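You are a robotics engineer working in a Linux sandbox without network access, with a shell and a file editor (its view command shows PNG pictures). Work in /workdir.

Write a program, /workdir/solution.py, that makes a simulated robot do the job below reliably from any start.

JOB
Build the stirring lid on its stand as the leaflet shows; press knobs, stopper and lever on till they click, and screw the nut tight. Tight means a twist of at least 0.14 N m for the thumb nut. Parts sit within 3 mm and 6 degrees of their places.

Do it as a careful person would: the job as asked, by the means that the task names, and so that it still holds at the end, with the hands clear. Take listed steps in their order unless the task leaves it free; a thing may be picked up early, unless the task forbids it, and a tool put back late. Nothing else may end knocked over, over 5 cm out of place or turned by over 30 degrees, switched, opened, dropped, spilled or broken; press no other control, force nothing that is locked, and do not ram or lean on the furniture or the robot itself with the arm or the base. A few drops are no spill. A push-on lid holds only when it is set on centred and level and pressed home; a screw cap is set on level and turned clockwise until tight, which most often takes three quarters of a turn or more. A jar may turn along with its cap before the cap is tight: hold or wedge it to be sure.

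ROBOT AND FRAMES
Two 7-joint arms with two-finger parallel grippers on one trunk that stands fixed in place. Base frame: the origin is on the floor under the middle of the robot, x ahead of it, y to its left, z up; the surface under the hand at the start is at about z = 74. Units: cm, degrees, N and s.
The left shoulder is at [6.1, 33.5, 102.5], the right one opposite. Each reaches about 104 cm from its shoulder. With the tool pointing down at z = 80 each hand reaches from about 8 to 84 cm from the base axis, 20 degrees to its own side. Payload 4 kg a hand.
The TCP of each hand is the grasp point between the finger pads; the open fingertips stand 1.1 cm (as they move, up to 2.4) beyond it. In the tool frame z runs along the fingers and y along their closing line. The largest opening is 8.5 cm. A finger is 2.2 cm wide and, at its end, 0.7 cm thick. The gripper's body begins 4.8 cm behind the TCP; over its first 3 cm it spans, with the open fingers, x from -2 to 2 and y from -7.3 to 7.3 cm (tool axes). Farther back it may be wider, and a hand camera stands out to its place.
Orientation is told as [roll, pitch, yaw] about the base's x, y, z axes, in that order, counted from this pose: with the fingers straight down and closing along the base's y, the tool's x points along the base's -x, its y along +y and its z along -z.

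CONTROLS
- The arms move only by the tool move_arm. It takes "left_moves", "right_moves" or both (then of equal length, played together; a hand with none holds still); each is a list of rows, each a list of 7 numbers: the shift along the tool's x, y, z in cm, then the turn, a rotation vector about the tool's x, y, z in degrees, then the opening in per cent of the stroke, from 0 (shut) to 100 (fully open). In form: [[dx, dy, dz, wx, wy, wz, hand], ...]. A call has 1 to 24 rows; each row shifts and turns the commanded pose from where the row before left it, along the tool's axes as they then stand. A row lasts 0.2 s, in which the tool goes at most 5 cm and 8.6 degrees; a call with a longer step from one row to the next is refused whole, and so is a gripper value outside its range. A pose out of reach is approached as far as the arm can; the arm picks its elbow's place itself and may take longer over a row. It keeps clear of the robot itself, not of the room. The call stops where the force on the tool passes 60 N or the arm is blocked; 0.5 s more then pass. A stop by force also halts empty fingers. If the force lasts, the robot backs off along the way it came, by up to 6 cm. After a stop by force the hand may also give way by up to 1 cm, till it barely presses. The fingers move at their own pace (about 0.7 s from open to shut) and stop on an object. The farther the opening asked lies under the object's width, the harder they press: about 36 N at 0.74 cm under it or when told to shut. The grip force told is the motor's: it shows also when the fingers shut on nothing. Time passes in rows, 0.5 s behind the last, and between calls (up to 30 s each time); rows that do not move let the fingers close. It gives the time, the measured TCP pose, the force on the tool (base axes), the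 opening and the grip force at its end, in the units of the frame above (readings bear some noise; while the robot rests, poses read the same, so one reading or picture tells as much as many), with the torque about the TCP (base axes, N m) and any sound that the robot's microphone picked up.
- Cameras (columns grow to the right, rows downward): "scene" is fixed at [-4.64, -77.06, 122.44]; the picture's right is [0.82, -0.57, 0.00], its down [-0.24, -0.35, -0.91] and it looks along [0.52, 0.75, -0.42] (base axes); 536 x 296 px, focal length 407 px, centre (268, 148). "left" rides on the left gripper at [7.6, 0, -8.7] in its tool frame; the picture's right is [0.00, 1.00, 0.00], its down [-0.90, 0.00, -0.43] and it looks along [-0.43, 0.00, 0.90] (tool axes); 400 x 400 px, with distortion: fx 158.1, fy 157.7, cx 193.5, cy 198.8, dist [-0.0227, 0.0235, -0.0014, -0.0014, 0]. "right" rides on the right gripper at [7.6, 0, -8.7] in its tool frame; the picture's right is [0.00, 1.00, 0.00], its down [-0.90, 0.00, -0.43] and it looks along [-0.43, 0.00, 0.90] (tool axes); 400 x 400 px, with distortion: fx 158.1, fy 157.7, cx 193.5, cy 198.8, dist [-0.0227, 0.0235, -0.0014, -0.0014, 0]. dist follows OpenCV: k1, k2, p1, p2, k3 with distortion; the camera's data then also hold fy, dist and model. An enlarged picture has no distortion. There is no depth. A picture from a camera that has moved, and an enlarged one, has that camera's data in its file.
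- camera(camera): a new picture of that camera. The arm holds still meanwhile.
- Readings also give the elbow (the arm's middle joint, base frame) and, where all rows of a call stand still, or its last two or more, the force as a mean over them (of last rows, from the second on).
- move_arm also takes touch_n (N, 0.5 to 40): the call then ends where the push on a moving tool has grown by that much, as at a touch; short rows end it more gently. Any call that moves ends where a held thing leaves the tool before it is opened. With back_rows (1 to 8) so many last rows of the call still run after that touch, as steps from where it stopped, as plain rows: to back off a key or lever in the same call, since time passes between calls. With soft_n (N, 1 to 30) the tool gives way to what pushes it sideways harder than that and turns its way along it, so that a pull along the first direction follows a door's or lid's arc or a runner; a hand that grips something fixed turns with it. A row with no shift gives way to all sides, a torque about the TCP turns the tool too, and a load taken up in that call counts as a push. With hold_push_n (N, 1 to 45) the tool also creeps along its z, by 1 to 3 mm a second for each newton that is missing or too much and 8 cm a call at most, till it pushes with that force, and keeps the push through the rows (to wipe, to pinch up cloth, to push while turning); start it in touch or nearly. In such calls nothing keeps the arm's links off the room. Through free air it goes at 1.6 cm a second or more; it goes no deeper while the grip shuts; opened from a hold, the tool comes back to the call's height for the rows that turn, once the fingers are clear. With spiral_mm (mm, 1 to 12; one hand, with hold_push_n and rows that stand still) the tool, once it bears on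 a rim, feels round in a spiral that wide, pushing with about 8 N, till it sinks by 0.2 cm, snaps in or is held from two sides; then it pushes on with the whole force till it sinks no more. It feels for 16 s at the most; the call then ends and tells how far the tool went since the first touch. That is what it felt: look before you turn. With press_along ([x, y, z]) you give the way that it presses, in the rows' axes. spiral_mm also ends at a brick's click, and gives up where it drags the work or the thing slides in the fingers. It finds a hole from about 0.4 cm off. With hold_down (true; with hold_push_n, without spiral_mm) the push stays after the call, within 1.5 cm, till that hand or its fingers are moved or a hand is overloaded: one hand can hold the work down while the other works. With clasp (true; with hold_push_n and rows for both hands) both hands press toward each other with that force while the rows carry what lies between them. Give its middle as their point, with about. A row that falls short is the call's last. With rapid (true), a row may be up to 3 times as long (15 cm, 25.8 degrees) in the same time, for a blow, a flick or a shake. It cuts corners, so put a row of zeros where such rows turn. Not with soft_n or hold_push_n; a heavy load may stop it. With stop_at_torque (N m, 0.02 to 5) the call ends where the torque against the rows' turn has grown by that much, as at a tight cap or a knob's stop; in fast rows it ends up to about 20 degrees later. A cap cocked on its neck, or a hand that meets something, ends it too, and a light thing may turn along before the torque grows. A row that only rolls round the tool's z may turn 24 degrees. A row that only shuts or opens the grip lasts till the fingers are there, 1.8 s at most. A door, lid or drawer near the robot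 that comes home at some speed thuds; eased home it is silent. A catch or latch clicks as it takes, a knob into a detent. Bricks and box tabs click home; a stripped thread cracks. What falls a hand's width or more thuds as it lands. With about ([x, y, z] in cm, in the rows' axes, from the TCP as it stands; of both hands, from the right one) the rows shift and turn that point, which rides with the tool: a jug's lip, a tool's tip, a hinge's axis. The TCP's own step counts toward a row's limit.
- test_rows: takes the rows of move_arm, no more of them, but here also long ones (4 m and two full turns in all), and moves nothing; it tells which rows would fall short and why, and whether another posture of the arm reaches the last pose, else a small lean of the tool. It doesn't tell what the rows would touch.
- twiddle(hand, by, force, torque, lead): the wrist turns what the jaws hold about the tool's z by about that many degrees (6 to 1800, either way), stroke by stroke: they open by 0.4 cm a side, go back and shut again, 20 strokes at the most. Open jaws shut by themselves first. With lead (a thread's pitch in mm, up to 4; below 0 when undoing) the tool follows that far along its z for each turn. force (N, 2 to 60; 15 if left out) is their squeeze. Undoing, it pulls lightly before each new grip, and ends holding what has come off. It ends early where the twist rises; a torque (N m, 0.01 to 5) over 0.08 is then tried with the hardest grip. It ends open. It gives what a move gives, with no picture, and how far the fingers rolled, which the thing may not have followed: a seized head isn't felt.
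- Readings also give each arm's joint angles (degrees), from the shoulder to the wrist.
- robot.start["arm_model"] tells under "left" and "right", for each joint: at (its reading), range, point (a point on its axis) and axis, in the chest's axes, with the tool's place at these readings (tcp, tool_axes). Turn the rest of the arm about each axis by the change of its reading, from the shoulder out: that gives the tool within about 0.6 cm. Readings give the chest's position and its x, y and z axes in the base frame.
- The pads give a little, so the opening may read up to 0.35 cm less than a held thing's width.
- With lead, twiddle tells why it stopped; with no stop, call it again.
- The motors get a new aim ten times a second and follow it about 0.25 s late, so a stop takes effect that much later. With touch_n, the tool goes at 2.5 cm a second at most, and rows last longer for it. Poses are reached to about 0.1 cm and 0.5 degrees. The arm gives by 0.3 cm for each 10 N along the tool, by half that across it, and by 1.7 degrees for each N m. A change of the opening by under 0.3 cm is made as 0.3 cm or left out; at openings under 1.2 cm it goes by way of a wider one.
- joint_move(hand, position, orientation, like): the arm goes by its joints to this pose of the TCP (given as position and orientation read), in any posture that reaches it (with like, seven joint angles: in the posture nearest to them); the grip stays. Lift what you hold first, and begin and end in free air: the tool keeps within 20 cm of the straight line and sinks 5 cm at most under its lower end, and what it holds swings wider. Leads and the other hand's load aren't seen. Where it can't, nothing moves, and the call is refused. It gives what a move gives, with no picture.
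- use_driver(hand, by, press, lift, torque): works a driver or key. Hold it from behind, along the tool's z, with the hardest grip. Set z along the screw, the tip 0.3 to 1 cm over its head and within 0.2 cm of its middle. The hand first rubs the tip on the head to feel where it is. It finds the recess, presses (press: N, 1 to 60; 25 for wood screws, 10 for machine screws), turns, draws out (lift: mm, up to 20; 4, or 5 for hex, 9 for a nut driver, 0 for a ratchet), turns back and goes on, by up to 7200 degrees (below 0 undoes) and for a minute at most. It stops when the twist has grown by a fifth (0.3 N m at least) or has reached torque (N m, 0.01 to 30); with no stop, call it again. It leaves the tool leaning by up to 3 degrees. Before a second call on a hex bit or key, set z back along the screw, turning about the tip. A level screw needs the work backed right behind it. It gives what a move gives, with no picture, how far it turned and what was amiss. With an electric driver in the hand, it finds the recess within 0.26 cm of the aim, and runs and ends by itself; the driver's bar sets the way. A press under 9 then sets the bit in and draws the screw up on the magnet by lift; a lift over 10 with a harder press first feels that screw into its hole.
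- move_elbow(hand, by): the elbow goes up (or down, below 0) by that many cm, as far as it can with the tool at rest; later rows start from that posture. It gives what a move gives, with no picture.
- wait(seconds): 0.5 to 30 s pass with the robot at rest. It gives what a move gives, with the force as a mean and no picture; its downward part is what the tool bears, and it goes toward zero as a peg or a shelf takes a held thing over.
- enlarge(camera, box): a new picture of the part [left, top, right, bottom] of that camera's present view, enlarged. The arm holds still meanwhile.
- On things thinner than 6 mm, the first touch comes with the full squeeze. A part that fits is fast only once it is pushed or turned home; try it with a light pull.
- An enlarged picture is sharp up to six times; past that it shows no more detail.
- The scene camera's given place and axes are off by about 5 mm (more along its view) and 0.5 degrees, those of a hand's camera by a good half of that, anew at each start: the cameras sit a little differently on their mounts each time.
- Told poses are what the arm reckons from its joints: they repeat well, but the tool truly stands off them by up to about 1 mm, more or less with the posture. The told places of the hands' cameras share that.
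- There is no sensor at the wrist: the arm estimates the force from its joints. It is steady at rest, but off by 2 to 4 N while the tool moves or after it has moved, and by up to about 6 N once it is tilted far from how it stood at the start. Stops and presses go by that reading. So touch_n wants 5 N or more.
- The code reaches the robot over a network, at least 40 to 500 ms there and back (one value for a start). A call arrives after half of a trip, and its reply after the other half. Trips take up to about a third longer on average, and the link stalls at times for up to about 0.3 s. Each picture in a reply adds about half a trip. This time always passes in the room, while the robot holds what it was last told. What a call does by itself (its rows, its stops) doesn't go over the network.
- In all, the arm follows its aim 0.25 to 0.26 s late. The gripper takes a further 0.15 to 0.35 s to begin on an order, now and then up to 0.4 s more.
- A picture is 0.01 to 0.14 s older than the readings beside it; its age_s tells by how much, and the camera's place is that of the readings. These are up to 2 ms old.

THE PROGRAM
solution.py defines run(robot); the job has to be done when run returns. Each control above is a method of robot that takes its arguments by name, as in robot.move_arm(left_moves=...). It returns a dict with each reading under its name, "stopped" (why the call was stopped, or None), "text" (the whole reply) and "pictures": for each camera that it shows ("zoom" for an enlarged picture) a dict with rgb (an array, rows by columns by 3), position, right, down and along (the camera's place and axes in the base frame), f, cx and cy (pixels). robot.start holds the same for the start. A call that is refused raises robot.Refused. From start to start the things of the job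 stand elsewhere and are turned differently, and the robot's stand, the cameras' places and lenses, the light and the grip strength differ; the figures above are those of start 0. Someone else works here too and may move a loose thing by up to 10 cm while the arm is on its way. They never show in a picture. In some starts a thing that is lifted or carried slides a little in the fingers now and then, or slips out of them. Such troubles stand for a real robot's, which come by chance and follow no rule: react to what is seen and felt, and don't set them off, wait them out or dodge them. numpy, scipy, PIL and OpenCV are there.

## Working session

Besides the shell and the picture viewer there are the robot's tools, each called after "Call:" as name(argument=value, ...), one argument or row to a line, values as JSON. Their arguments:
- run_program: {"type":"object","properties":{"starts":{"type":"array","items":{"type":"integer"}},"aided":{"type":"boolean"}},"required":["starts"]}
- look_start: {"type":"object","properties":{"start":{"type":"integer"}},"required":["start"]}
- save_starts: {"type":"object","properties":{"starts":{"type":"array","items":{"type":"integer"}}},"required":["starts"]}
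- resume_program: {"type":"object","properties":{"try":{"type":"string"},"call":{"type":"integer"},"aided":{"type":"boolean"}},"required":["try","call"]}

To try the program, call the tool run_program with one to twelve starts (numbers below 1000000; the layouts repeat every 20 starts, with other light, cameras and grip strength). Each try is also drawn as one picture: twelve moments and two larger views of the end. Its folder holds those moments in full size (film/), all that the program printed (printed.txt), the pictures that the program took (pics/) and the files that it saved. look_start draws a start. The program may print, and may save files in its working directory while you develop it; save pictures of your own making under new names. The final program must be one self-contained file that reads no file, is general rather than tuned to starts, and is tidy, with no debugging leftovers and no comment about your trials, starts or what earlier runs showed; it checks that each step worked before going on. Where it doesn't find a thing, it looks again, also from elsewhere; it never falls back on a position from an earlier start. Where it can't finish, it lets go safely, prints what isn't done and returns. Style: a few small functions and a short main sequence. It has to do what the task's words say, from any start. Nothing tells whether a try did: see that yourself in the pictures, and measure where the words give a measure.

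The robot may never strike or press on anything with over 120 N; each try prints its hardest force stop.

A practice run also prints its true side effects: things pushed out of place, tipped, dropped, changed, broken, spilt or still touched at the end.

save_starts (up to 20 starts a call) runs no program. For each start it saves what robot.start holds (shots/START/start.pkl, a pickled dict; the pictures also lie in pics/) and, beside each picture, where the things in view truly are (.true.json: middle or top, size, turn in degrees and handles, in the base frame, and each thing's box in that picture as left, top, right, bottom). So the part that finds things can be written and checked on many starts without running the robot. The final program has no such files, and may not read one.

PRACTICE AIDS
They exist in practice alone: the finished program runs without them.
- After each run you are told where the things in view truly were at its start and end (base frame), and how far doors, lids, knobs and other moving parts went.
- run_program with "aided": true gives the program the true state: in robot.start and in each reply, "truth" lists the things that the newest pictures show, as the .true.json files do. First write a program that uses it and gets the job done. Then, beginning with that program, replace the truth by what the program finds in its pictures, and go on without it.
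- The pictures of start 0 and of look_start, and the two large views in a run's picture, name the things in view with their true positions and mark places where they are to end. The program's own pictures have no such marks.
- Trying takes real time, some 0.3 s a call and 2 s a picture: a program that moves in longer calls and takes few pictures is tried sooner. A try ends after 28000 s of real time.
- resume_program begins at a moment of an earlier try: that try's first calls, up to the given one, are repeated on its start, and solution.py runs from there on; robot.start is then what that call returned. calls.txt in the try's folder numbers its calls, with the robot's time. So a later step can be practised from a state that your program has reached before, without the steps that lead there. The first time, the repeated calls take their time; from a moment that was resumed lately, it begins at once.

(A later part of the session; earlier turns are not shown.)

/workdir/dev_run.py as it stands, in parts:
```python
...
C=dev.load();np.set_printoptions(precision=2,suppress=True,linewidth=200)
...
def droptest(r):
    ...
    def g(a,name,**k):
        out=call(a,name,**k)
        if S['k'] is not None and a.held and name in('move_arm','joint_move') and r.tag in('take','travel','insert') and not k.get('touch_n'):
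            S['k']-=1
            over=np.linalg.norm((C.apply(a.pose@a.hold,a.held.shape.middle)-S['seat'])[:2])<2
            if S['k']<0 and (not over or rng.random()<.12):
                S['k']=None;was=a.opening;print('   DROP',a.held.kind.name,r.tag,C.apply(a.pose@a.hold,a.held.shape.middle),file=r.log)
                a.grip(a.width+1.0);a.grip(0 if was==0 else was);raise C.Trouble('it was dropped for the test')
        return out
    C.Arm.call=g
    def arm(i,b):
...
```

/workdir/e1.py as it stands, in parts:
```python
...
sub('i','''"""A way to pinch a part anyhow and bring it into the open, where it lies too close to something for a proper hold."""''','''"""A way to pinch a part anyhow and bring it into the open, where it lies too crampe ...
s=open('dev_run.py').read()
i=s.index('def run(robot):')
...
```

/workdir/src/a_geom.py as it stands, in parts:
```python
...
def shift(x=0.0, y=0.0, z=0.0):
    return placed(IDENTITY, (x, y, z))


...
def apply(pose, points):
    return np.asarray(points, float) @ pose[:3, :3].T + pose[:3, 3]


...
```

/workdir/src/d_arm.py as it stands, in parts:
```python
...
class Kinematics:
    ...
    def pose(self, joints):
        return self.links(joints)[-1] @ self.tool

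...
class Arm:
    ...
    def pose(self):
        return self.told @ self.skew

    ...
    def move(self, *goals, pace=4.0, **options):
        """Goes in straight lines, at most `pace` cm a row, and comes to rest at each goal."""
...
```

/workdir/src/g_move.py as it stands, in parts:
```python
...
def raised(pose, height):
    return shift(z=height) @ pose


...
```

```bash
cd /workdir && cat src/j_work.py
```

```text
# --------------------------------------------------------------------------------------- handling

def lower(arm, goal, pace=0.25):
    """Goes down to a pose unless something is touched first; gives how far above it the hand is."""
    arm.move(goal, pace=pace, touch_n=6.0)
    return arm.pose[2, 3] - goal[2, 3]


def press(arm, force, **options):
    """Bears straight down with a force."""
    arm.rows(np.zeros((3, 6)), hold_push_n=force, press_along=(-Z @ arm.pose[:3, :3]).tolist(), **options)


def locate(bench, thing):
    """Makes sure of where and how a loose part lies, and looks for it if it is gone."""
    def made_out():
        return any(examine(bench, arm, thing) for arm in bench.arms[::1 if thing.middle[1] > 0 else -1])

    if (thing.pose is None or not made_out()) and not any(made_out() for _ in search(bench, thing)):
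        raise Trouble(f"the {thing.kind.name} is not to be seen")


def glance(bench, arm, thing, pose):
    """Where a part that should be at a pose is seen from where the hand is, and how well."""
    view = arm.look(apply(pose, thing.shape.middle), thing.shape.radius + 1.0)
    seen, share = refit(thing.shape, pose, [view], SLIDING, blockers=bench.blockers(thing))
    return thing.kind.nearest(seen, pose), share


def apart(thing, a, b):
    """How far a part's middle moves from one pose to another."""
    return np.linalg.norm(apply(a, thing.shape.middle) - apply(b, thing.shape.middle))


def close_on(bench, thing, plan):
    """Closes the fingers on a part, after a last look at it from just above."""
    arm, name = plan.arm, thing.kind.name
    arm.grip(plan.start.opening)
    travel(bench, arm, raised(plan.start.part @ plan.grasp, 4.0))
    seen, share = glance(bench, arm, thing, plan.start.part)
    if share < 0.3 or apart(thing, seen, plan.start.part) > 0.5:
        raise Trouble(f"the {name} is not where it was")
    tool = seen @ plan.grasp
    arm.move(raised(tool, 2.5))
    short = lower(arm, tool)
    if short > 0.3:
        arm.move(raised(tool, 4.0))
        arm.shunned.append(tool)
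        raise Trouble(f"the fingers met something beside the {name}")
    if short > 0.12:
        arm.move(raised(tool, short + 0.1))
    arm.grip(plan.width - 0.3 if thing.kind is SEAL else 0)
    ahead, _, deeper = difference(arm.pose, tool)[:3]
    arm.held, arm.hold, arm.gripped = thing, shift(ahead, 0, deeper) @ inverse(plan.grasp), arm.width
    thing.pose = None
    if not -plan.play < arm.width - plan.width < 0.25:
        let_go(arm, plan.start.opening)
        arm.shunned.append(tool)
        raise Trouble(f"the {name} was not gripped as planned")


def take(bench, thing, plan):
    """Grips a part, lifts it, and makes sure of the hold."""
    close_on(bench, thing, plan)
    plan.arm.move(raised(plan.arm.pose, 3.5), pace=1.0)
    check_hold(plan.arm)


def seen_in_hand(kind, pose, view):
    """Where a part is in the fingers: as it was, unless the picture agrees clearly better with a slide or a turn."""
    across, middle = view.tool[:3, 1], apply(view.tool, [0, 0, fingertip(view.width) - 0.5])
    upward = unit(np.cross(across, middle - view.camera[:3, 3]))
    pivot = frame(upward, across, np.cross(upward, across), middle)
    before = fit(kind.shape, pose, [view], (0.01, 0.05, 0.005, 0.05, 0.05, 0.05), pivot, 0.1)[1]
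    tries = [(pose, max(0.45, before + 0.15)),
             refit(kind.shape, pose, [view], (0.5, 0.05, 0.005, 0.05, 0.2, 0.05), pivot)]
    if before < 0.6 and not kind.round:
        for axis, degrees in itertools.product((across, pose[:3, 2]), (-14, -7, 7, 14)):
            guess = about(middle, turn(axis, degrees)) @ pose
            tries.append(fit(kind.shape, guess, [view], (0.5, 0.05, 0.1, 3, 3, 3), pivot))
    return max(tries, key=lambda pair: pair[1])[0]


def check_hold(arm):
    """Makes sure that the part is still in the fingers, and of where it is there."""
    thing, pose = arm.held, arm.pose @ arm.hold
    if arm.lost_hold():
        raise Trouble(f"the {thing.kind.name} slipped out of the fingers")
    view = arm.look(apply(pose, thing.shape.middle), thing.shape.radius + 0.5)
    arm.hold = inverse(arm.pose) @ seen_in_hand(thing.kind, pose, view)


def let_go(arm, opening):
    """Opens the fingers and lifts them clear."""
    arm.release()
    arm.grip(opening)
    arm.move(raised(arm.pose, 4.0), pace=1.0)


def set_down(bench, plan):
    """Sets the part in hand on the table as planned."""
    arm = plan.arm
    travel(bench, arm, raised(plan.end.part @ inverse(arm.hold), 3.0))
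    check_hold(arm)
    tool = plan.end.part @ inverse(arm.hold)
    arm.move(raised(tool, 0.7))
    lower(arm, raised(tool, -0.15), pace=0.12)
    let_go(arm, plan.end.opening)


def put_away(bench, arm):
    """Sets down on the bare table what a hand holds, lying as it does in the fingers."""
    thing = arm.held
    lift = next(lift for lift in range(1, 60) if bench.headroom(arm, [raised(arm.pose, lift)])[0] > 1.0)
    arm.move(raised(arm.pose, lift), pace=0.5)
    outline = np.vstack([apply(arm.hold, thing.shape.corners), *hand_points(round(arm.width + 1.2, 1))])
    options = []
    for spot, yaw in itertools.product(free_spots(bench, thing), range(0, 360, 30)):
        tool = turn(Z, yaw) @ arm.pose
        tool = shift(*(spot - apply(tool @ arm.hold, thing.shape.middle))) @ tool
        lift = -bench.relief().gaps(tool[None], outline, Relief.EASY)[0]
        if arm.posture(raised(tool, lift)) and arm.posture(raised(tool, lift + 3)):
            options.append((lift + 0.1 * arm.posture(raised(tool, lift))[1], raised(tool, lift)))
    if options:
        travel(bench, arm, raised(min(options, key=lambda option: option[0])[1], 3.0))
    lower(arm, raised(arm.pose, -3.15))
    let_go(arm, arm.width + 1.2)


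def fetch(bench, thing, seat):
    """Takes a part so that it can go straight down on its seat, standing it up on the table first if need be."""
    for _ in range(6):
        plan = plan_seating(bench, thing, seat)
        if plan:
            take(bench, thing, plan)
            return plan
        plan = plan_regrasp(bench, thing) or plan_rough(bench, thing)
        take(bench, thing, plan)
        set_down(bench, plan)
        locate(bench, thing)
    raise Trouble(f"the {thing.kind.name} does not stay upright")


# --------------------------------------------------------------------------------------- building

TIGHT = 0.22
PITCH = 1.25


def sight_base(bench, arm, seat):
    """Looks at what a part goes on, and corrects its place."""
    base = bench.one(seat.base)
    view = arm.look(base.middle, base.shape.radius)
    pose, share = fit(base.shape, base.pose, [view], SLIDING, reach=0.3, blockers=bench.blockers(base))
    if share > 0.3:
        base.pose = pose


def insert(bench, seat, plan):
    """Brings the part in hand over its seat and down on it, feeling for the way in."""
    arm = plan.arm
    spin = inverse(bench.seat_pose(seat)) @ plan.end.part

    def tool_at(height):
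        return raised(bench.seat_pose(seat) @ spin @ inverse(arm.hold), height)

    def straight_to(height):
        return raised(arm.pose, tool_at(height)[2, 3] - arm.pose[2, 3])

    travel(bench, arm, tool_at(seat.lead + 2.5))
    entered, arm.clicks = max(seat.lead - 0.8, 0.0), 0
    for ahead in (0.0, 0.18, -0.18, 0.0):
        for height in (seat.lead + 0.6, seat.lead + 0.3):
            sight_base(bench, arm, seat)
            check_hold(arm)
            arm.move(tool_at(height) @ shift(ahead))
        short = lower(arm, tool_at(entered) @ shift(ahead), 0.15)
        if short > (0.95 if seat.kind is NUT else 0.33):
            press(arm, 8.0, spiral_mm=4.0)
            short = lower(arm, straight_to(entered), 0.15)
        if short < 0.45 and seat.kind is not NUT:
            short = lower(arm, straight_to(0.0), 0.15)
        if short < (0.95 if seat.kind is NUT else 0.45) or (seat.click and arm.clicks):
            return
        arm.move(straight_to(seat.lead + 1.5), pace=0.5)
    arm.shunned.append(tool_at(0.0))
    raise Trouble(f"the {seat.kind.name} does not go down on its seat")


def screw_down(arm):
    """Turns the nut until the wrist has twice felt it come up tight; tells whether it has."""
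    tight = 0
    for _ in range(8):
        reply = arm.call("twiddle", hand=arm.side, by=720, force=15, torque=TIGHT, lead=PITCH)
        tight += "rose to the torque" in reply["text"]
        if tight == 2:
            break
    return tight == 2


def push_home(bench, arm, seat):
    """Presses a part that sits on its pin with the tips of the shut fingers, until it clicks."""
    opening, top = (0.7, 2.3) if seat.kind is LEVER else (0.0, 2 * seat.kind.shape.middle[2])
    tool = swing(arm.pose[:3, 2], -Z) @ arm.pose
    tool = placed(tool, apply(bench.seat_pose(seat), [0, 0, top + fingertip(opening)]))
    travel(bench, arm, raised(tool, 2.0))
    arm.grip(opening)
    lower(arm, raised(tool, -0.3), 0.15)
    for force in (32.0, 44.0):
        if not arm.clicks:
            press(arm, force)
    arm.move(raised(tool, 3.0), pace=1.0)
    arm.grip(3.0)


def fasten(bench, seat, plan):
    """Screws or presses the part in hand home, as its kind wants, and lets go of it."""
    arm = plan.arm
    arm.release()
    tight = seat.kind is not NUT or screw_down(arm)
    if seat.click and seat.kind is not LEVER and not arm.clicks:
        press(arm, 21.0)
    let_go(arm, plan.end.opening)
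    if not tight:
        raise Trouble("the thumb nut does not get tight")
    if seat.click and not arm.clicks:
        push_home(bench, arm, seat)


def seen_on_seat(bench, arm, thing, seat):
    """How well pictures from several sides show a part on its seat; not at all if it stands off it."""
    goal = bench.seat_pose(seat)
    seen, share = fit(thing.shape, goal, look_round(bench, arm, Thing(thing.kind, goal)), blockers=bench.blockers(thing))
    return share * (apart(thing, seen, goal) < (0.3 if thing.kind is LID else 0.45) and angle(seen[:3, 2], Z) < 8)


def confirm(bench, arm, thing, seat):
    """Makes sure that a part is on its seat: by its click, by a glance or, in doubt, from several sides."""
    sight_base(bench, arm, seat)
    thing.pose = goal = bench.seat_pose(seat)
    if seat.click and arm.clicks:
        return
    seen, share = glance(bench, arm, thing, goal)
    if (share < 0.5 or apart(thing, seen, goal) > 0.25) and seen_on_seat(bench, arm, thing, seat) < 0.25:
        raise Trouble(f"the {thing.kind.name} is not seen on its seat")
    if seat.click:
        print(f"No click was heard from the {thing.kind.name}, though it is down on its seat.")


def straighten(bench, kind):
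    """Turns a part that is free to swivel on its pin back into line."""
    thing, goal = bench.one(kind), bench.seat_pose(next(seat for seat in SEATS if seat.kind is kind))
    for _ in range(5):
        views = look_round(bench, bench.arms[0], thing) or look_round(bench, bench.arms[1], thing)
        fits = [fit(thing.shape, goal @ turn(Z, yaw), views, SLIDING, blockers=bench.blockers(thing))
                for yaw in range(-90, 90, 10)]
        thing.pose = max(fits, key=lambda pair: pair[1])[0]
        askew = wrapped(heading(goal[:3, 0]) - heading(thing.pose[:3, 0]), 180)
        if abs(askew) < 2.5:
            return
        plan = plan_move(bench, thing, [goal], 22, 4.0)
        if not plan:
            break
        with contextlib.suppress(Trouble):
            close_on(bench, thing, plan)
            plan.arm.release()
            plan.arm.move(about(goal[:3, 3], turn(Z, askew)) @ plan.arm.pose)
            let_go(plan.arm, plan.start.opening)
    print(f"The {kind.name} stands askew.")


def recover(bench):
    """Empties the hands, and takes what has fallen to lie on what was under it."""
    for arm in bench.arms:
        for _ in range(3):
            if arm.held and not arm.lost_hold():
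                with contextlib.suppress(Trouble):
                    put_away(bench, arm)
        if arm.reading("grasp_force") > 0.5 or arm.held:
            arm.release()
            arm.grip(max(arm.width, arm.gripped) + 1.2)
    for thing in bench.loose():
        corners = apply(thing.pose, thing.shape.corners)
        floor = bench.relief(thing, *bench.all(PADDLE)).height(corners, Relief.EXACT)
        thing.pose = raised(thing.pose, -max((corners[:, 2] - floor).min(), 0.0))


def fell_home(bench, thing, seat):
    """Whether a part that was lost just over its seat has dropped right on it."""
    goal = bench.seat_pose(seat)
    over = thing.pose is not None and np.linalg.norm((thing.middle - apply(goal, thing.shape.middle))[:2]) < 1.5
    if over and seat.kind is not NUT and seen_on_seat(bench, bench.arms[0], thing, seat) > 0.35:
        thing.pose = goal
    return thing.pose is goal


def mount(bench, thing, seat):
    """Brings a part to its seat and fastens it; one that is there already is not lifted again."""
    goal = bench.seat_pose(seat)
    askew = np.linalg.norm(difference(thing.kind.nearest(thing.pose, goal), goal)[3:])
    there = apart(thing, thing.pose, goal) < (0.65 if seat.kind is NUT else 0.3) and askew < 8
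    if there and not seat.click and seat.kind is not NUT:
        return
    plan = there and plan_seating(bench, thing, seat)
    if plan:
        plan.arm.clicks = 0
        close_on(bench, thing, plan)
    else:
        plan = fetch(bench, thing, seat)
        insert(bench, seat, plan)
    fasten(bench, seat, plan)
    confirm(bench, plan.arm, thing, seat)


def install(bench, seat):
    """Mounts a part, beginning anew from wherever it lies if something goes wrong."""
    for arm in bench.arms:
        arm.shunned = []
    for attempt in range(8):
        thing = min((thing for thing in bench.all(seat.kind) if not thing.fitted),
                    key=lambda thing: np.inf if thing.pose is None else -thing.pose[2, 2])
        try:
            if attempt == 0:
                locate(bench, thing)
            elif not fell_home(bench, thing, seat):
                restock(bench)
                locate(bench, thing)
            mount(bench, thing, seat)
        except Trouble as trouble:
            print(f"Trying again, as {trouble}.")
            recover(bench)
        else:
            thing.fitted = True
            return
    raise Trouble(f"the {seat.kind.name} does not get to its place")


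def build(bench):
    """Goes through the leaflet's steps; the lever swivels until the link holds it, and the nut drags the bar round."""
    for seat in SEATS:
        install(bench, seat)
        if seat.kind is LEVER:
            straighten(bench, LEVER)
    straighten(bench, BAR)
    straighten(bench, LEVER)


def run(robot):
    bench = Bench(robot)
    try:
        survey(bench)
        build(bench)
    except Trouble as trouble:
        left = [thing.kind.name for thing in bench.things if thing.kind not in FIXTURES and not thing.fitted]
        print(f"Stopped, as {trouble}. Not fitted: {', '.join(left) or 'every part'}.")
    for arm in bench.arms:
        with contextlib.suppress(Trouble):
            park(bench, arm)
```

```bash
cd /workdir && cp -r src bak/src_027 && cat > cfg.py <<'E'
RESUME=None
UNTIL=2
TAGS='survey find_fixture find_leaflet take_stock search examine close_on take check_hold let_go set_down insert sight_base travel glance put_away straighten push_home plan_rough locate fetch screw_down unscrew confirm fasten restock recover'.split()
DROPS=[1,2,3,4]
DROP_SEATS={0}
E
cat solution.py; cat ev.py; cat show.py; ls runs | tail -8
```

```text
import sys; sys.path.insert(0,'/workdir')
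from dev_run import run
"""ev.py run [seat [maxlines]] : troubles per seat, or the notes of one seat"""
import sys,re,glob,collections
for run in sorted(glob.glob('/workdir/runs/'+sys.argv[1]+'*')):
    cur=-1;out=[];T=collections.OrderedDict();n='0'
    for l in open(run+'/calls.log'):
        l=l.rstrip();w=l.split()
        if l.startswith('====='): cur=int(w[1])
        if w[0].isdigit(): n=w[0]
        if len(sys.argv)>2:
            if cur==int(sys.argv[2]) and not w[0].isdigit(): out.append(n+' '+l.strip()[:170])
        elif 'TROUBLE' in l: T.setdefault((cur,' '.join(w[2:])[:70]),[]).append(n)
    print(run[14:],'last seat',cur,l[:20],*['\n   %d %s @%s'%(*k,','.join(v[:4])) for k,v in T.items()])
    print(*out[:int(sys.argv[3]) if len(sys.argv)>3 else 40],sep='\n',end='\n' if out else '')
"""show.py run [first seat [last seat]] : condensed call log"""
import sys,re,glob
run=glob.glob('/workdir/runs/'+sys.argv[1]+'*')[-1];a=int(sys.argv[2]) if len(sys.argv)>2 else -1;b=int(sys.argv[3]) if len(sys.argv)>3 else (a if a>=0 else 99)
cur=-1
for l in open(run+'/calls.log'):
    l=l.rstrip()
    if l.startswith('====='): cur=int(l.split()[1])
    if not a<=cur<=b: continue
    w=l.split()
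    if w[0].isdigit():
        if w[2]=='enlarge' or (w[1] in('travel','survey','examine','search') and l.endswith(' ')==False and re.search(r'\] [\d.]+$',l)): continue
        l=re.sub(r'move_arm ([lr])=\((\d+),\[.*?\],([\d.]+)\)',r'\1\2',l)
    print(l[:330])
025_start25
025_start26
025_start27
026_start28
026_start29
026_start30
026_start31
026_start32
```

Call:
run_program(
  starts=[28,30,21],
  aided=true,
)

```text
start 28: the program ran to its end; ended at 417 s after 216 calls; force stops 0; side effects: none; picture: runs/027_start28/film.png
truly, at the start (base frame, cm): stirring paddle middle [50.8, 26.1, 81.9], turned -91.0 degrees; pouring lid middle [37.6, 29.8, 76.6], turned 112.0 degrees; spout shutter middle [47.4, -17.9, 76.4], turned -90.0 degrees; short spring middle [37.6, -21.1, 75.8], turned 11.0 degrees; link frame middle [51.0, 36.9, 76.3], turned -91.0 degrees; shaft seal middle [41.9, -12.7, 75.6], turned -90.0 degrees; long spring middle [45.4, -24.5, 76.1], turned -25.0 degrees; thrust washer middle [47.4, -12.7, 76.1], turned -90.0 degrees; drive bar middle [52.0, -18.0, 75.7], turned -112.0 degrees; clamp knob middle [30.8, -28.7, 74.7], turned -91.0 degrees; clamp knob middle [36.4, -17.9, 76.2], turned -90.0 degrees; clamp knob middle [37.9, -24.4, 75.9], turned -81.0 degrees; clamp knob middle [34.7, -21.3, 75.9], turned -74.0 degrees; vent stopper middle [38.0, -9.6, 75.8], turned 30.0 degrees; thumb lever middle [52.4, -26.0, 76.7], turned -90.0 degrees; thumb nut middle [38.6, -29.6, 76.0], turned 85.0 degrees
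truly, at the end (base frame, cm): stirring paddle middle [47.9, 3.9, 81.8], turned -89.0 degrees; pouring lid middle [48.0, 1.2, 82.9], turned -90.0 degrees; spout shutter middle [47.4, -17.9, 76.4], turned -90.0 degrees; short spring middle [37.6, -21.1, 75.8], turned 11.0 degrees; link frame middle [51.0, 36.9, 76.3], turned -91.0 degrees; shaft seal middle [41.9, -12.7, 75.6], turned -90.0 degrees; long spring middle [45.4, -24.5, 76.1], turned -25.0 degrees; thrust washer middle [47.4, -12.7, 76.1], turned -90.0 degrees; drive bar middle [52.0, -18.0, 75.7], turned -112.0 degrees; clamp knob middle [30.8, -28.7, 74.7], turned -91.0 degrees; clamp knob middle [36.4, -17.9, 76.2], turned -90.0 degrees; clamp knob middle [37.9, -24.4, 75.9], turned -81.0 degrees; clamp knob middle [34.7, -21.3, 75.9], turned -74.0 degrees; vent stopper middle [38.0, -9.6, 75.8], turned 30.0 degrees; thumb lever middle [52.4, -26.0, 76.7], turned -90.0 degrees; thumb nut middle [38.6, -29.6, 76.0], turned 85.0 degrees

start 30: the program ran to its end; ended at 323 s after 210 calls; force stops 0; side effects: none; picture: runs/027_start30/film.png
truly, at the start (base frame, cm): stirring paddle middle [50.7, 26.5, 81.9], turned -85.0 degrees; pouring lid middle [36.0, 34.6, 76.6], turned 69.0 degrees; spout shutter middle [47.4, -12.9, 76.4], turned -90.0 degrees; short spring middle [45.7, -20.5, 75.8], turned -60.0 degrees; link frame middle [49.8, 37.3, 76.3], turned -85.0 degrees; shaft seal middle [37.4, -6.0, 75.6], turned -145.0 degrees; long spring middle [42.3, -15.3, 76.1], turned -14.0 degrees; thrust washer middle [47.4, -7.7, 76.1], turned -90.0 degrees; drive bar middle [52.4, -10.0, 75.7], turned -90.0 degrees; clamp knob middle [29.1, -12.8, 74.7], turned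 106.0 degrees; clamp knob middle [42.0, -19.5, 75.9], turned 23.0 degrees; clamp knob middle [36.4, -18.1, 76.2], turned -90.0 degrees; clamp knob middle [31.0, -15.2, 74.7], turned 164.0 degrees; vent stopper middle [33.2, -21.5, 75.8], turned -136.0 degrees; thumb lever middle [52.4, -21.0, 76.7], turned -90.0 degrees; thumb nut middle [43.3, -24.8, 76.0], turned 32.0 degrees
truly, at the end (base frame, cm): stirring paddle middle [47.9, 9.0, 81.8], turned -90.0 degrees; pouring lid middle [47.9, 6.4, 82.9], turned -90.0 degrees; spout shutter middle [47.4, -12.9, 76.4], turned -90.0 degrees; short spring middle [45.7, -20.5, 75.8], turned -60.0 degrees; link frame middle [49.8, 37.3, 76.3], turned -85.0 degrees; shaft seal middle [37.4, -6.0, 75.6], turned -145.0 degrees; long spring middle [42.3, -15.3, 76.1], turned -14.0 degrees; thrust washer middle [47.4, -7.7, 76.1], turned -90.0 degrees; drive bar middle [52.4, -10.0, 75.7], turned -90.0 degrees; clamp knob middle [29.1, -12.8, 74.7], turned 106.0 degrees; clamp knob middle [42.0, -19.5, 75.9], turned 23.0 degrees; clamp knob middle [36.4, -18.1, 76.2], turned -90.0 degrees; clamp knob middle [31.0, -15.2, 74.7], turned 164.0 degrees; vent stopper middle [33.2, -21.5, 75.8], turned -136.0 degrees; thumb lever middle [52.4, -21.0, 76.7], turned -90.0 degrees; thumb nut middle [43.3, -24.8, 76.0], turned 32.0 degrees

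start 21: the program ran to its end; ended at 301 s after 210 calls; force stops 0; side effects: none; picture: runs/027_start21/film.png
truly, at the start (base frame, cm): stirring paddle middle [56.9, 26.1, 81.9], turned -91.0 degrees; pouring lid middle [45.2, 34.4, 76.6], turned 99.0 degrees; spout shutter middle [52.4, -12.9, 76.4], turned -90.0 degrees; short spring middle [44.7, -17.7, 75.8], turned 149.0 degrees; link frame middle [57.1, 36.9, 76.3], turned -91.0 degrees; shaft seal middle [43.2, -26.3, 75.6], turned 99.0 degrees; long spring middle [44.4, -13.9, 76.1], turned -135.0 degrees; thrust washer middle [52.4, -7.7, 76.1], turned -90.0 degrees; drive bar middle [57.4, -10.0, 75.7], turned -90.0 degrees; clamp knob middle [47.8, -25.4, 75.9], turned -26.0 degrees; clamp knob middle [50.9, -20.4, 75.9], turned 111.0 degrees; clamp knob middle [41.4, -18.1, 76.2], turned -90.0 degrees; clamp knob middle [38.4, -25.5, 75.9], turned -174.0 degrees; vent stopper middle [38.6, -7.1, 75.8], turned 81.0 degrees; thumb lever middle [57.4, -21.0, 76.7], turned -90.0 degrees; thumb nut middle [47.2, -7.3, 76.0], turned -41.0 degrees
truly, at the end (base frame, cm): stirring paddle middle [52.9, 9.0, 81.7], turned -90.0 degrees; pouring lid middle [53.0, 6.4, 82.9], turned -90.0 degrees; spout shutter middle [52.4, -12.9, 76.4], turned -90.0 degrees; short spring middle [44.7, -17.7, 75.8], turned 149.0 degrees; link frame middle [56.4, 35.5, 76.3], turned -68.0 degrees; shaft seal middle [43.2, -26.3, 75.6], turned 99.0 degrees; long spring middle [44.4, -13.9, 76.1], turned -135.0 degrees; thrust washer middle [52.4, -7.7, 76.1], turned -90.0 degrees; drive bar middle [57.4, -10.0, 75.7], turned -90.0 degrees; clamp knob middle [47.8, -25.4, 75.9], turned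 -26.0 degrees; clamp knob middle [50.9, -20.4, 75.9], turned 111.0 degrees; clamp knob middle [41.4, -18.1, 76.2], turned -90.0 degrees; clamp knob middle [38.4, -25.5, 75.9], turned -174.0 degrees; vent stopper middle [38.6, -7.1, 75.8], turned 81.0 degrees; thumb lever middle [57.4, -21.0, 76.7], turned -90.0 degrees; thumb nut middle [47.2, -7.3, 76.0], turned -41.0 degrees
```

```bash
cd /workdir && python ev.py 027; grep -h "DROP" runs/027*/calls.log; python ev.py 027_start28 0 60
```

```text
027_start21 last seat 1 cpu 43 
   1 the lid slipped in the fingers @140
027_start28 last seat 1 cpu 42 
   1 the lid slipped in the fingers @144
027_start30 last seat 1 cpu 40 
   1 the lid is not where it was @136
027_start28 last seat 1 cpu 42
93 ===== 0 paddle
102 recognise paddle 0.72 [50.79 26.13 81.93] t0.1 y88.8 ERR [-0.01  0.03  0.03] true t0 y-91
102 plan_move l 0.1 w0.8 pick(0.0 tilt 0 yaw 59 o2.0) place(0.0 tilt 0 yaw 60 o2.0) end tilt 0
105 refit paddle 0.86 [50.79 26.17 81.93] t0.1 y88.8 moved [ 0.    0.05 -0.  ] ERR [-0.01  0.07  0.03] true t0 y-91
107 lower -0.05
110 seen_in_hand paddle [50.82 26.16 85.46] t0.2 y88.6 moved [0. 0. 0.] ERR [ 0.02 -0.04 -0.04] true t0 y-91
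112 fit stand 0.83 [47.92  2.76 78.46] t0.0 y-90.0 moved [ 0.01 -0.01 -0.  ]
113 seen_in_hand paddle [47.99  4.01 86.13] t0.3 y89.9 moved [0. 0. 0.] ERR [-0.01  0.01 -0.07] true t0 y-90
115 fit stand 0.83 [47.93  2.77 78.46] t0.0 y-90.1 moved [ 0.01  0.01 -0.  ]
116 seen_in_hand paddle [47.89  4.06 84.27] t0.3 y90.2 moved [0. 0. 0.] ERR [-0.01  0.06 -0.03] true t0 y-90
118 lower -0.09
119 lower 0.08
122 fit stand 0.82 [47.93  2.76 78.46] t0.0 y-90.1 moved [ 0.01 -0.01 -0.  ]
123 refit paddle 0.73 [47.93  4.   81.76] t0.0 y-89.4 moved [-0.01  0.   -0.  ] ERR [ 0.03 -0.    0.06] true t0 y-89
123 STATE 1 call 123 cpu 27
```

```bash
cd /workdir && sed -i 's/^DROPS=.*/DROPS=[0]/' cfg.py && python ev.py 027_start21 1 60; cat runs/027_start21/printed.txt
```

```text
027_start21 last seat 1 cpu 43
119 ===== 1 lid
128 recognise lid 0.78 [45.17 34.34 76.63] t0.0 y99.5 ERR [-0.03 -0.06  0.03] true t0 y99
128 plan_move l 0.6 w2.2 pick(0.4 tilt 0 yaw -110 o3.4) place(0.2 tilt 0 yaw 60 o3.4) end tilt 0
133 refit lid 0.83 [45.18 34.38 76.63] t0.0 y99.4 moved [0.01 0.03 0.  ] ERR [-0.02 -0.02  0.03] true t0 y99
135 lower -0.08
138 seen_in_hand lid [45.16 34.34 80.09] t0.2 y99.4 moved [0. 0. 0.] ERR [-0.04  0.04 -0.01] true t0 y99
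140 TROUBLE travel the lid slipped in the fingers
173 recognise lid 0.83 [51.11 27.01 76.63] t0.0 y35.0 ERR [ 0.01 -0.09 -0.17] true t1 y35
173 recognise link frame 0.41 [56.39 36.02 76.92] t17.5 y106.8 ERR [0.09 0.02 0.02] true t17 y-74
173 recognise link frame 0.40 [56.39 36.02 76.92] t17.4 y106.8 ERR [0.09 0.02 0.02] true t17 y-74
173 recognise link frame 0.43 [56.39 36.02 76.92] t17.5 y106.8 ERR [0.09 0.02 0.02] true t17 y-74
181 recognise lid 0.70 [51.09 26.99 76.63] t0.0 y35.1 ERR [-0.01 -0.11 -0.17] true t1 y35
181 plan_move l 0.4 w2.2 pick(0.2 tilt 0 yaw -175 o3.4) place(0.2 tilt 0 yaw 60 o3.4) end tilt 0
186 refit lid 0.70 [51.02 27.06 76.63] t0.0 y35.8 moved [-0.06  0.07  0.  ] ERR [-0.08 -0.04 -0.17] true t1 y35
188 lower 0.01
191 seen_in_hand lid [51.29 26.72 80.18] t0.5 y28.4 moved [ 0.22 -0.26  0.13] ERR [-0.01  0.02  0.08] true t1 y28
195 fit stand 0.91 [52.91  7.73 78.42] t0.0 y-89.9 moved [-0.01  0.   -0.  ]
196 seen_in_hand lid [52.91  6.33 92.42] t0.3 y-90.0 moved [0. 0. 0.] ERR [ 0.01 -0.07  0.02] true t0 y-90
198 fit stand 0.91 [52.9   7.74 78.42] t0.0 y-89.9 moved [-0.01  0.   -0.  ]
199 seen_in_hand lid [52.87  6.3  90.37] t0.3 y-90.0 moved [0. 0. 0.] ERR [-0.03 -0.1   0.07] true t0 y-90
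201 lower -0.08
203 lower 0.11
206 fit stand 0.94 [52.92  7.74 78.42] t0.0 y-89.8 moved [0.02 0.   0.  ]
207 refit lid 0.86 [53.    6.35 82.85] t0.0 y-90.0 moved [0.08 0.02 0.  ] ERR [ 0.   -0.05 -0.05] true t0 y-90
207 STATE 2 call 207 cpu 43
210 cpu 43
```

Call:
run_program(
  starts=[28,30,21],
  aided=true,
)

```text
start 28: the program ran to its end; ended at 419 s after 216 calls; force stops 0; side effects: none; picture: runs/028_start28/film.png
truly, at the start (base frame, cm): stirring paddle middle [50.8, 26.1, 81.9], turned -91.0 degrees; pouring lid middle [37.6, 29.8, 76.6], turned 112.0 degrees; spout shutter middle [47.4, -17.9, 76.4], turned -90.0 degrees; short spring middle [37.6, -21.1, 75.8], turned 11.0 degrees; link frame middle [51.0, 36.9, 76.3], turned -91.0 degrees; shaft seal middle [41.9, -12.7, 75.6], turned -90.0 degrees; long spring middle [45.4, -24.5, 76.1], turned -25.0 degrees; thrust washer middle [47.4, -12.7, 76.1], turned -90.0 degrees; drive bar middle [52.0, -18.0, 75.7], turned -112.0 degrees; clamp knob middle [30.8, -28.7, 74.7], turned -91.0 degrees; clamp knob middle [36.4, -17.9, 76.2], turned -90.0 degrees; clamp knob middle [37.9, -24.4, 75.9], turned -81.0 degrees; clamp knob middle [34.7, -21.3, 75.9], turned -74.0 degrees; vent stopper middle [38.0, -9.6, 75.8], turned 30.0 degrees; thumb lever middle [52.4, -26.0, 76.7], turned -90.0 degrees; thumb nut middle [38.6, -29.6, 76.0], turned 85.0 degrees
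truly, at the end (base frame, cm): stirring paddle middle [47.9, 4.0, 81.7], turned -90.0 degrees; pouring lid middle [48.0, 1.3, 82.9], turned -90.0 degrees; spout shutter middle [47.4, -17.9, 76.4], turned -90.0 degrees; short spring middle [37.6, -21.1, 75.8], turned 11.0 degrees; link frame middle [51.0, 36.9, 76.3], turned -91.0 degrees; shaft seal middle [41.9, -12.7, 75.6], turned -90.0 degrees; long spring middle [45.4, -24.5, 76.1], turned -25.0 degrees; thrust washer middle [47.4, -12.7, 76.1], turned -90.0 degrees; drive bar middle [52.0, -18.0, 75.7], turned -112.0 degrees; clamp knob middle [30.8, -28.7, 74.7], turned -91.0 degrees; clamp knob middle [36.4, -17.9, 76.2], turned -90.0 degrees; clamp knob middle [37.9, -24.4, 75.9], turned -81.0 degrees; clamp knob middle [34.7, -21.3, 75.9], turned -74.0 degrees; vent stopper middle [38.0, -9.6, 75.8], turned 30.0 degrees; thumb lever middle [52.4, -26.0, 76.7], turned -90.0 degrees; thumb nut middle [38.6, -29.6, 76.0], turned 85.0 degrees

start 30: the program ran to its end; ended at 315 s after 215 calls; force stops 0; side effects: none; picture: runs/028_start30/film.png
truly, at the start (base frame, cm): stirring paddle middle [50.7, 26.5, 81.9], turned -85.0 degrees; pouring lid middle [36.0, 34.6, 76.6], turned 69.0 degrees; spout shutter middle [47.4, -12.9, 76.4], turned -90.0 degrees; short spring middle [45.7, -20.5, 75.8], turned -60.0 degrees; link frame middle [49.8, 37.3, 76.3], turned -85.0 degrees; shaft seal middle [37.4, -6.0, 75.6], turned -145.0 degrees; long spring middle [42.3, -15.3, 76.1], turned -14.0 degrees; thrust washer middle [47.4, -7.7, 76.1], turned -90.0 degrees; drive bar middle [52.4, -10.0, 75.7], turned -90.0 degrees; clamp knob middle [29.1, -12.8, 74.7], turned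 106.0 degrees; clamp knob middle [42.0, -19.5, 75.9], turned 23.0 degrees; clamp knob middle [36.4, -18.1, 76.2], turned -90.0 degrees; clamp knob middle [31.0, -15.2, 74.7], turned 164.0 degrees; vent stopper middle [33.2, -21.5, 75.8], turned -136.0 degrees; thumb lever middle [52.4, -21.0, 76.7], turned -90.0 degrees; thumb nut middle [43.3, -24.8, 76.0], turned 32.0 degrees
truly, at the end (base frame, cm): stirring paddle middle [47.9, 9.0, 81.7], turned -90.0 degrees; pouring lid middle [47.9, 6.4, 82.9], turned -90.0 degrees; spout shutter middle [47.4, -12.9, 76.4], turned -90.0 degrees; short spring middle [45.7, -20.5, 75.8], turned -60.0 degrees; link frame middle [49.8, 37.3, 76.3], turned -85.0 degrees; shaft seal middle [37.4, -6.0, 75.6], turned -145.0 degrees; long spring middle [42.3, -15.3, 76.1], turned -14.0 degrees; thrust washer middle [47.4, -7.7, 76.1], turned -90.0 degrees; drive bar middle [52.4, -10.0, 75.7], turned -90.0 degrees; clamp knob middle [29.1, -12.8, 74.7], turned 106.0 degrees; clamp knob middle [42.0, -19.5, 75.9], turned 23.0 degrees; clamp knob middle [36.4, -18.1, 76.2], turned -90.0 degrees; clamp knob middle [31.0, -15.2, 74.7], turned 164.0 degrees; vent stopper middle [33.2, -21.5, 75.8], turned -136.0 degrees; thumb lever middle [52.4, -21.0, 76.7], turned -90.0 degrees; thumb nut middle [43.3, -24.8, 76.0], turned 32.0 degrees

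start 21: the program ran to its end; ended at 298 s after 217 calls; force stops 0; side effects: none; picture: runs/028_start21/film.png
truly, at the start (base frame, cm): stirring paddle middle [56.9, 26.1, 81.9], turned -91.0 degrees; pouring lid middle [45.2, 34.4, 76.6], turned 99.0 degrees; spout shutter middle [52.4, -12.9, 76.4], turned -90.0 degrees; short spring middle [44.7, -17.7, 75.8], turned 149.0 degrees; link frame middle [57.1, 36.9, 76.3], turned -91.0 degrees; shaft seal middle [43.2, -26.3, 75.6], turned 99.0 degrees; long spring middle [44.4, -13.9, 76.1], turned -135.0 degrees; thrust washer middle [52.4, -7.7, 76.1], turned -90.0 degrees; drive bar middle [57.4, -10.0, 75.7], turned -90.0 degrees; clamp knob middle [47.8, -25.4, 75.9], turned -26.0 degrees; clamp knob middle [50.9, -20.4, 75.9], turned 111.0 degrees; clamp knob middle [41.4, -18.1, 76.2], turned -90.0 degrees; clamp knob middle [38.4, -25.5, 75.9], turned -174.0 degrees; vent stopper middle [38.6, -7.1, 75.8], turned 81.0 degrees; thumb lever middle [57.4, -21.0, 76.7], turned -90.0 degrees; thumb nut middle [47.2, -7.3, 76.0], turned -41.0 degrees
truly, at the end (base frame, cm): stirring paddle middle [52.9, 9.0, 81.8], turned -90.0 degrees; pouring lid middle [53.0, 6.3, 82.9], turned -90.0 degrees; spout shutter middle [52.4, -12.9, 76.4], turned -90.0 degrees; short spring middle [44.7, -17.7, 75.8], turned 149.0 degrees; link frame middle [57.1, 36.9, 76.3], turned -91.0 degrees; shaft seal middle [43.2, -26.3, 75.6], turned 99.0 degrees; long spring middle [44.4, -13.9, 76.1], turned -135.0 degrees; thrust washer middle [52.4, -7.7, 76.1], turned -90.0 degrees; drive bar middle [57.4, -10.0, 75.7], turned -90.0 degrees; clamp knob middle [47.8, -25.4, 75.9], turned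 -26.0 degrees; clamp knob middle [50.9, -20.4, 75.9], turned 111.0 degrees; clamp knob middle [41.4, -18.1, 76.2], turned -90.0 degrees; clamp knob middle [38.4, -25.5, 75.9], turned -174.0 degrees; vent stopper middle [38.6, -7.1, 75.8], turned 81.0 degrees; thumb lever middle [57.4, -21.0, 76.7], turned -90.0 degrees; thumb nut middle [47.2, -7.3, 76.0], turned -41.0 degrees
```

```bash
cd /workdir && python ev.py 028; grep -h "DROP" runs/028*/calls.log; cat cfg.py; python ev.py 028_start30 0 40; cat dev.py | head -60
```

```text
028_start21 last seat 1 cpu 41 
   0 it was dropped for the test @108
028_start28 last seat 1 cpu 44 
   0 it was dropped for the test @110
028_start30 last seat 1 cpu 44 
   0 it was dropped for the test @107
   DROP paddle take [56.89 26.01 85.47]
   DROP paddle take [50.82 26.18 85.5 ]
   DROP paddle take [50.7  26.58 85.39]
RESUME=None
UNTIL=2
TAGS='survey find_fixture find_leaflet take_stock search examine close_on take check_hold let_go set_down insert sight_base travel glance put_away straighten push_home plan_rough locate fetch screw_down unscrew confirm fasten restock recover'.split()
DROPS=[0]
DROP_SEATS={0}
028_start30 last seat 1 cpu 44
91 ===== 0 paddle
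98 recognise paddle 0.71 [50.69 26.52 81.92] t0.1 y94.9 ERR [-0.01  0.02  0.02] true t0 y-85
98 plan_move l 0.1 w0.8 pick(0.0 tilt 0 yaw 65 o2.0) place(0.0 tilt 0 yaw 60 o2.0) end tilt 0
101 refit paddle 0.90 [50.7  26.53 81.92] t0.1 y94.9 moved [0.01 0.01 0.  ] ERR [-0.    0.03  0.02] true t0 y-85
103 lower -0.01
105 DROP paddle take [50.7  26.58 85.39]
106 SLIDE paddle tool [-0.02  0.02  3.5 ] world [ 0.    0.01 -3.5 ] tilt 0 true t0 y-81 w1.77
107 TROUBLE take it was dropped for the test
143 recognise paddle 0.73 [50.72 26.57 81.9 ] t0.1 y98.8 ERR [ 0.02 -0.03 -0.  ] true t0 y-81
153 recognise paddle 0.73 [50.69 26.59 81.9 ] t0.1 y98.7 ERR [-0.01 -0.01  0.  ] true t0 y-81
153 plan_move l 0.1 w0.8 pick(0.0 tilt 0 yaw 39 o2.0) place(0.0 tilt 0 yaw 30 o2.0) end tilt 0
156 refit paddle 0.83 [50.69 26.58 81.9 ] t0.1 y-81.3 moved [ 0.   -0.02  0.  ] ERR [-0.01 -0.02  0.  ] true t0 y-81
158 lower 0.07
161 seen_in_hand paddle [50.69 26.48 85.47] t0.2 y-81.4 moved [0. 0. 0.] ERR [-0.01 -0.02 -0.03] true t0 y-81
163 fit stand 0.80 [47.91  7.8  78.42] t0.0 y-90.1 moved [ 0.01  0.03 -0.  ]
164 seen_in_hand paddle [47.9   9.08 86.05] t0.1 y-89.9 moved [0. 0. 0.] ERR [-0.1  -0.02 -0.05] true t0 y-90
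166 fit stand 0.83 [47.91  7.81 78.42] t0.0 y-90.1 moved [ 0.01  0.01 -0.  ]
167 seen_in_hand paddle [47.95  9.02 84.3 ] t0.1 y-89.9 moved [0. 0. 0.] ERR [-0.05  0.02 -0.1 ] true t0 y-90
169 lower 0.04
170 lower 0.03
173 fit stand 0.82 [47.91  7.78 78.42] t0.0 y-90.1 moved [-0.01 -0.03 -0.  ]
174 refit paddle 0.52 [47.84  9.03 81.72] t0.0 y-90.1 moved [-0.06  0.01 -0.  ] ERR [-0.06  0.03  0.02] true t0 y-90
174 STATE 1 call 174 cpu 36
"""development helpers (not part of the solution)"""
import glob,json,pickle,time,os,sys,types
import numpy as np,cv2
def load():
    src=''.join(open(f).read() for f in sorted(glob.glob('/workdir/src/*.py')))
    open('/tmp/core_%d.py'%os.getpid(),'w').write(src)
    m=types.ModuleType('core');exec(compile(src,'/tmp/core_%d.py'%os.getpid(),'exec'),m.__dict__);return m
class Tap:
    """logs every call; keeps what is needed to rebuild the views"""
    def __init__(s,robot,n0=0):
        s._r=robot;s.start=robot.start;s.Refused=robot.Refused;s.n=n0;s.tag='';s.log=open('calls.log','w');s.more=open('more.log','w');s.meta=[];s.last=dict(robot.start)
    def __getattr__(s,name):
        def f(**kw):
            t=time.time();s.n+=1
            short={k:(v if not k.endswith('moves') else (len(v),np.round(np.sum(v,0)[:6],2).tolist(),round(v[-1][6],1))) for k,v in kw.items()}
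            short=' '.join(f'{k[0] if k.endswith("moves") else k}={v}' for k,v in short.items() if k not in('position','orientation','like')).replace(', ',',')
            try: r=getattr(s._r,name)(**kw)
            except s.Refused as e:
                print(s.n,s.tag,name,short,'REFUSED',e,file=s.log,flush=True);raise
            s.last.update(r)
            side=kw.get('hand') or kw.get('camera') or ('left' if 'left_moves' in kw else 'right')
            if name in('enlarge','camera'):
                s.meta.append(dict(n=s.n,tag=s.tag,side=side,read={k:v for k,v in s.last.items() if k.startswith(side+'_')},truth=r.get('truth')))
                print(s.n,s.tag,name,short,'%.1fs'%(time.time()-t),file=s.log,flush=True)
            else:
                extra=[l for l in r['text'].split('\n') if not l.startswith(('left_','right_','time','chest','stopped')) and 'joints allow' not in l]
                print(s.n,s.tag,name,short,'->',*[str(r.get(side+'_'+k)).replace(', ',',') for k in('position','orientation','force','gripper_width')],r['stopped'] or '',*extra,file=s.log,flush=True)
                print(s.n,r.get('time'),'%.1fs'%(time.time()-t),*[r.get(side+'_'+k) for k in('moment','grasp_force','joint angles')],file=s.more,flush=True)
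            return r
        return f
    def save(s):
        pickle.dump(s.meta,open('meta.pkl','wb'))
class FakeArm:
    def __init__(s,side): s.side=side;s.mount=np.eye(4);s.skew=np.eye(4);s.balance=np.ones(3)
def views(C,run,arms=None,lo=0,hi=1e9):
    """rebuilds the views of a run: list of views with .tag and .n"""
    arms=arms or {k:FakeArm(k) for k in('left','right')};out=[]
    M=pickle.load(open(run+'/meta.pkl','rb'))
    F=sorted(glob.glob(run+'/pics/*_zoom.json'),key=lambda f:int(os.path.basename(f).split('_')[0]))[-len(M):]
    for m,f in zip(M,F):
        f=[f]
        if m['side']=='scene' or not lo<=m['n']<=hi: continue
        p=json.load(open(f[0]));p['rgb']=cv2.imread(f[0][:-4]+'png')[...,::-1].copy()
        a=arms[m['side']];r=m['read'];T=np.eye(4)
        T[:3,:3]=C.Rotation.from_euler('xyz',r[a.side+'_orientation'],degrees=True).as_matrix()
        a.told=C.placed(T@C.DOWN,r[a.side+'_position']);a.width=r[a.side+'_gripper_width']
        v=C.View(p,a);v.tag=m['tag'];v.n=m['n'];v.truth=m.get('truth');out.append(v)
    return out,arms
def truth(s):
    th={}
    for c in ['scene','left','right']:
        for t in json.load(open(f'/workdir/shots/{s%20}/pics/000_{c}.true.json'))['things']: th[t['name'],tuple(t['centre'])]=t
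    return list(th.values())
def sheet(ims,cols,name='a',scale=1.0):
    ims=list(ims)
    while len(ims)%cols: ims.append(np.zeros_like(ims[0]))
    im=np.vstack([np.hstack(ims[i:i+cols]) for i in range(0,len(ims),cols)])
    if scale!=1: im=cv2.resize(im,None,fx=scale,fy=scale,interpolation=cv2.INTER_AREA)
    cv2.imwrite(f'/workdir/v/{name}.png',im[...,::-1] if im.ndim==3 else im)
def overlay(C,view,items,zoom=2,crop=None,allEdges=False,gamma=1.0):
```

```bash
cd /workdir && python - <<'E'
s=open('dev_run.py').read()
s=s.replace("""S['k']=None;was=a.opening;print(""","""S['k']=None
                if getattr(cfg,'MID',0):
                    way=(S['seat']-C.apply(a.pose@a.hold,a.held.shape.middle))*[1,1,0]*rng.uniform(.25,.75);a.move(C.raised(a.pose,7),C.shift(*way)@C.raised(a.pose,7))
                was=a.opening;print(""")
open('dev_run.py','w').write(s)
E
echo "MID=1" >> cfg.py; sed -i 's/^UNTIL=.*/UNTIL=1/' cfg.py
```

```text
(no output)
```

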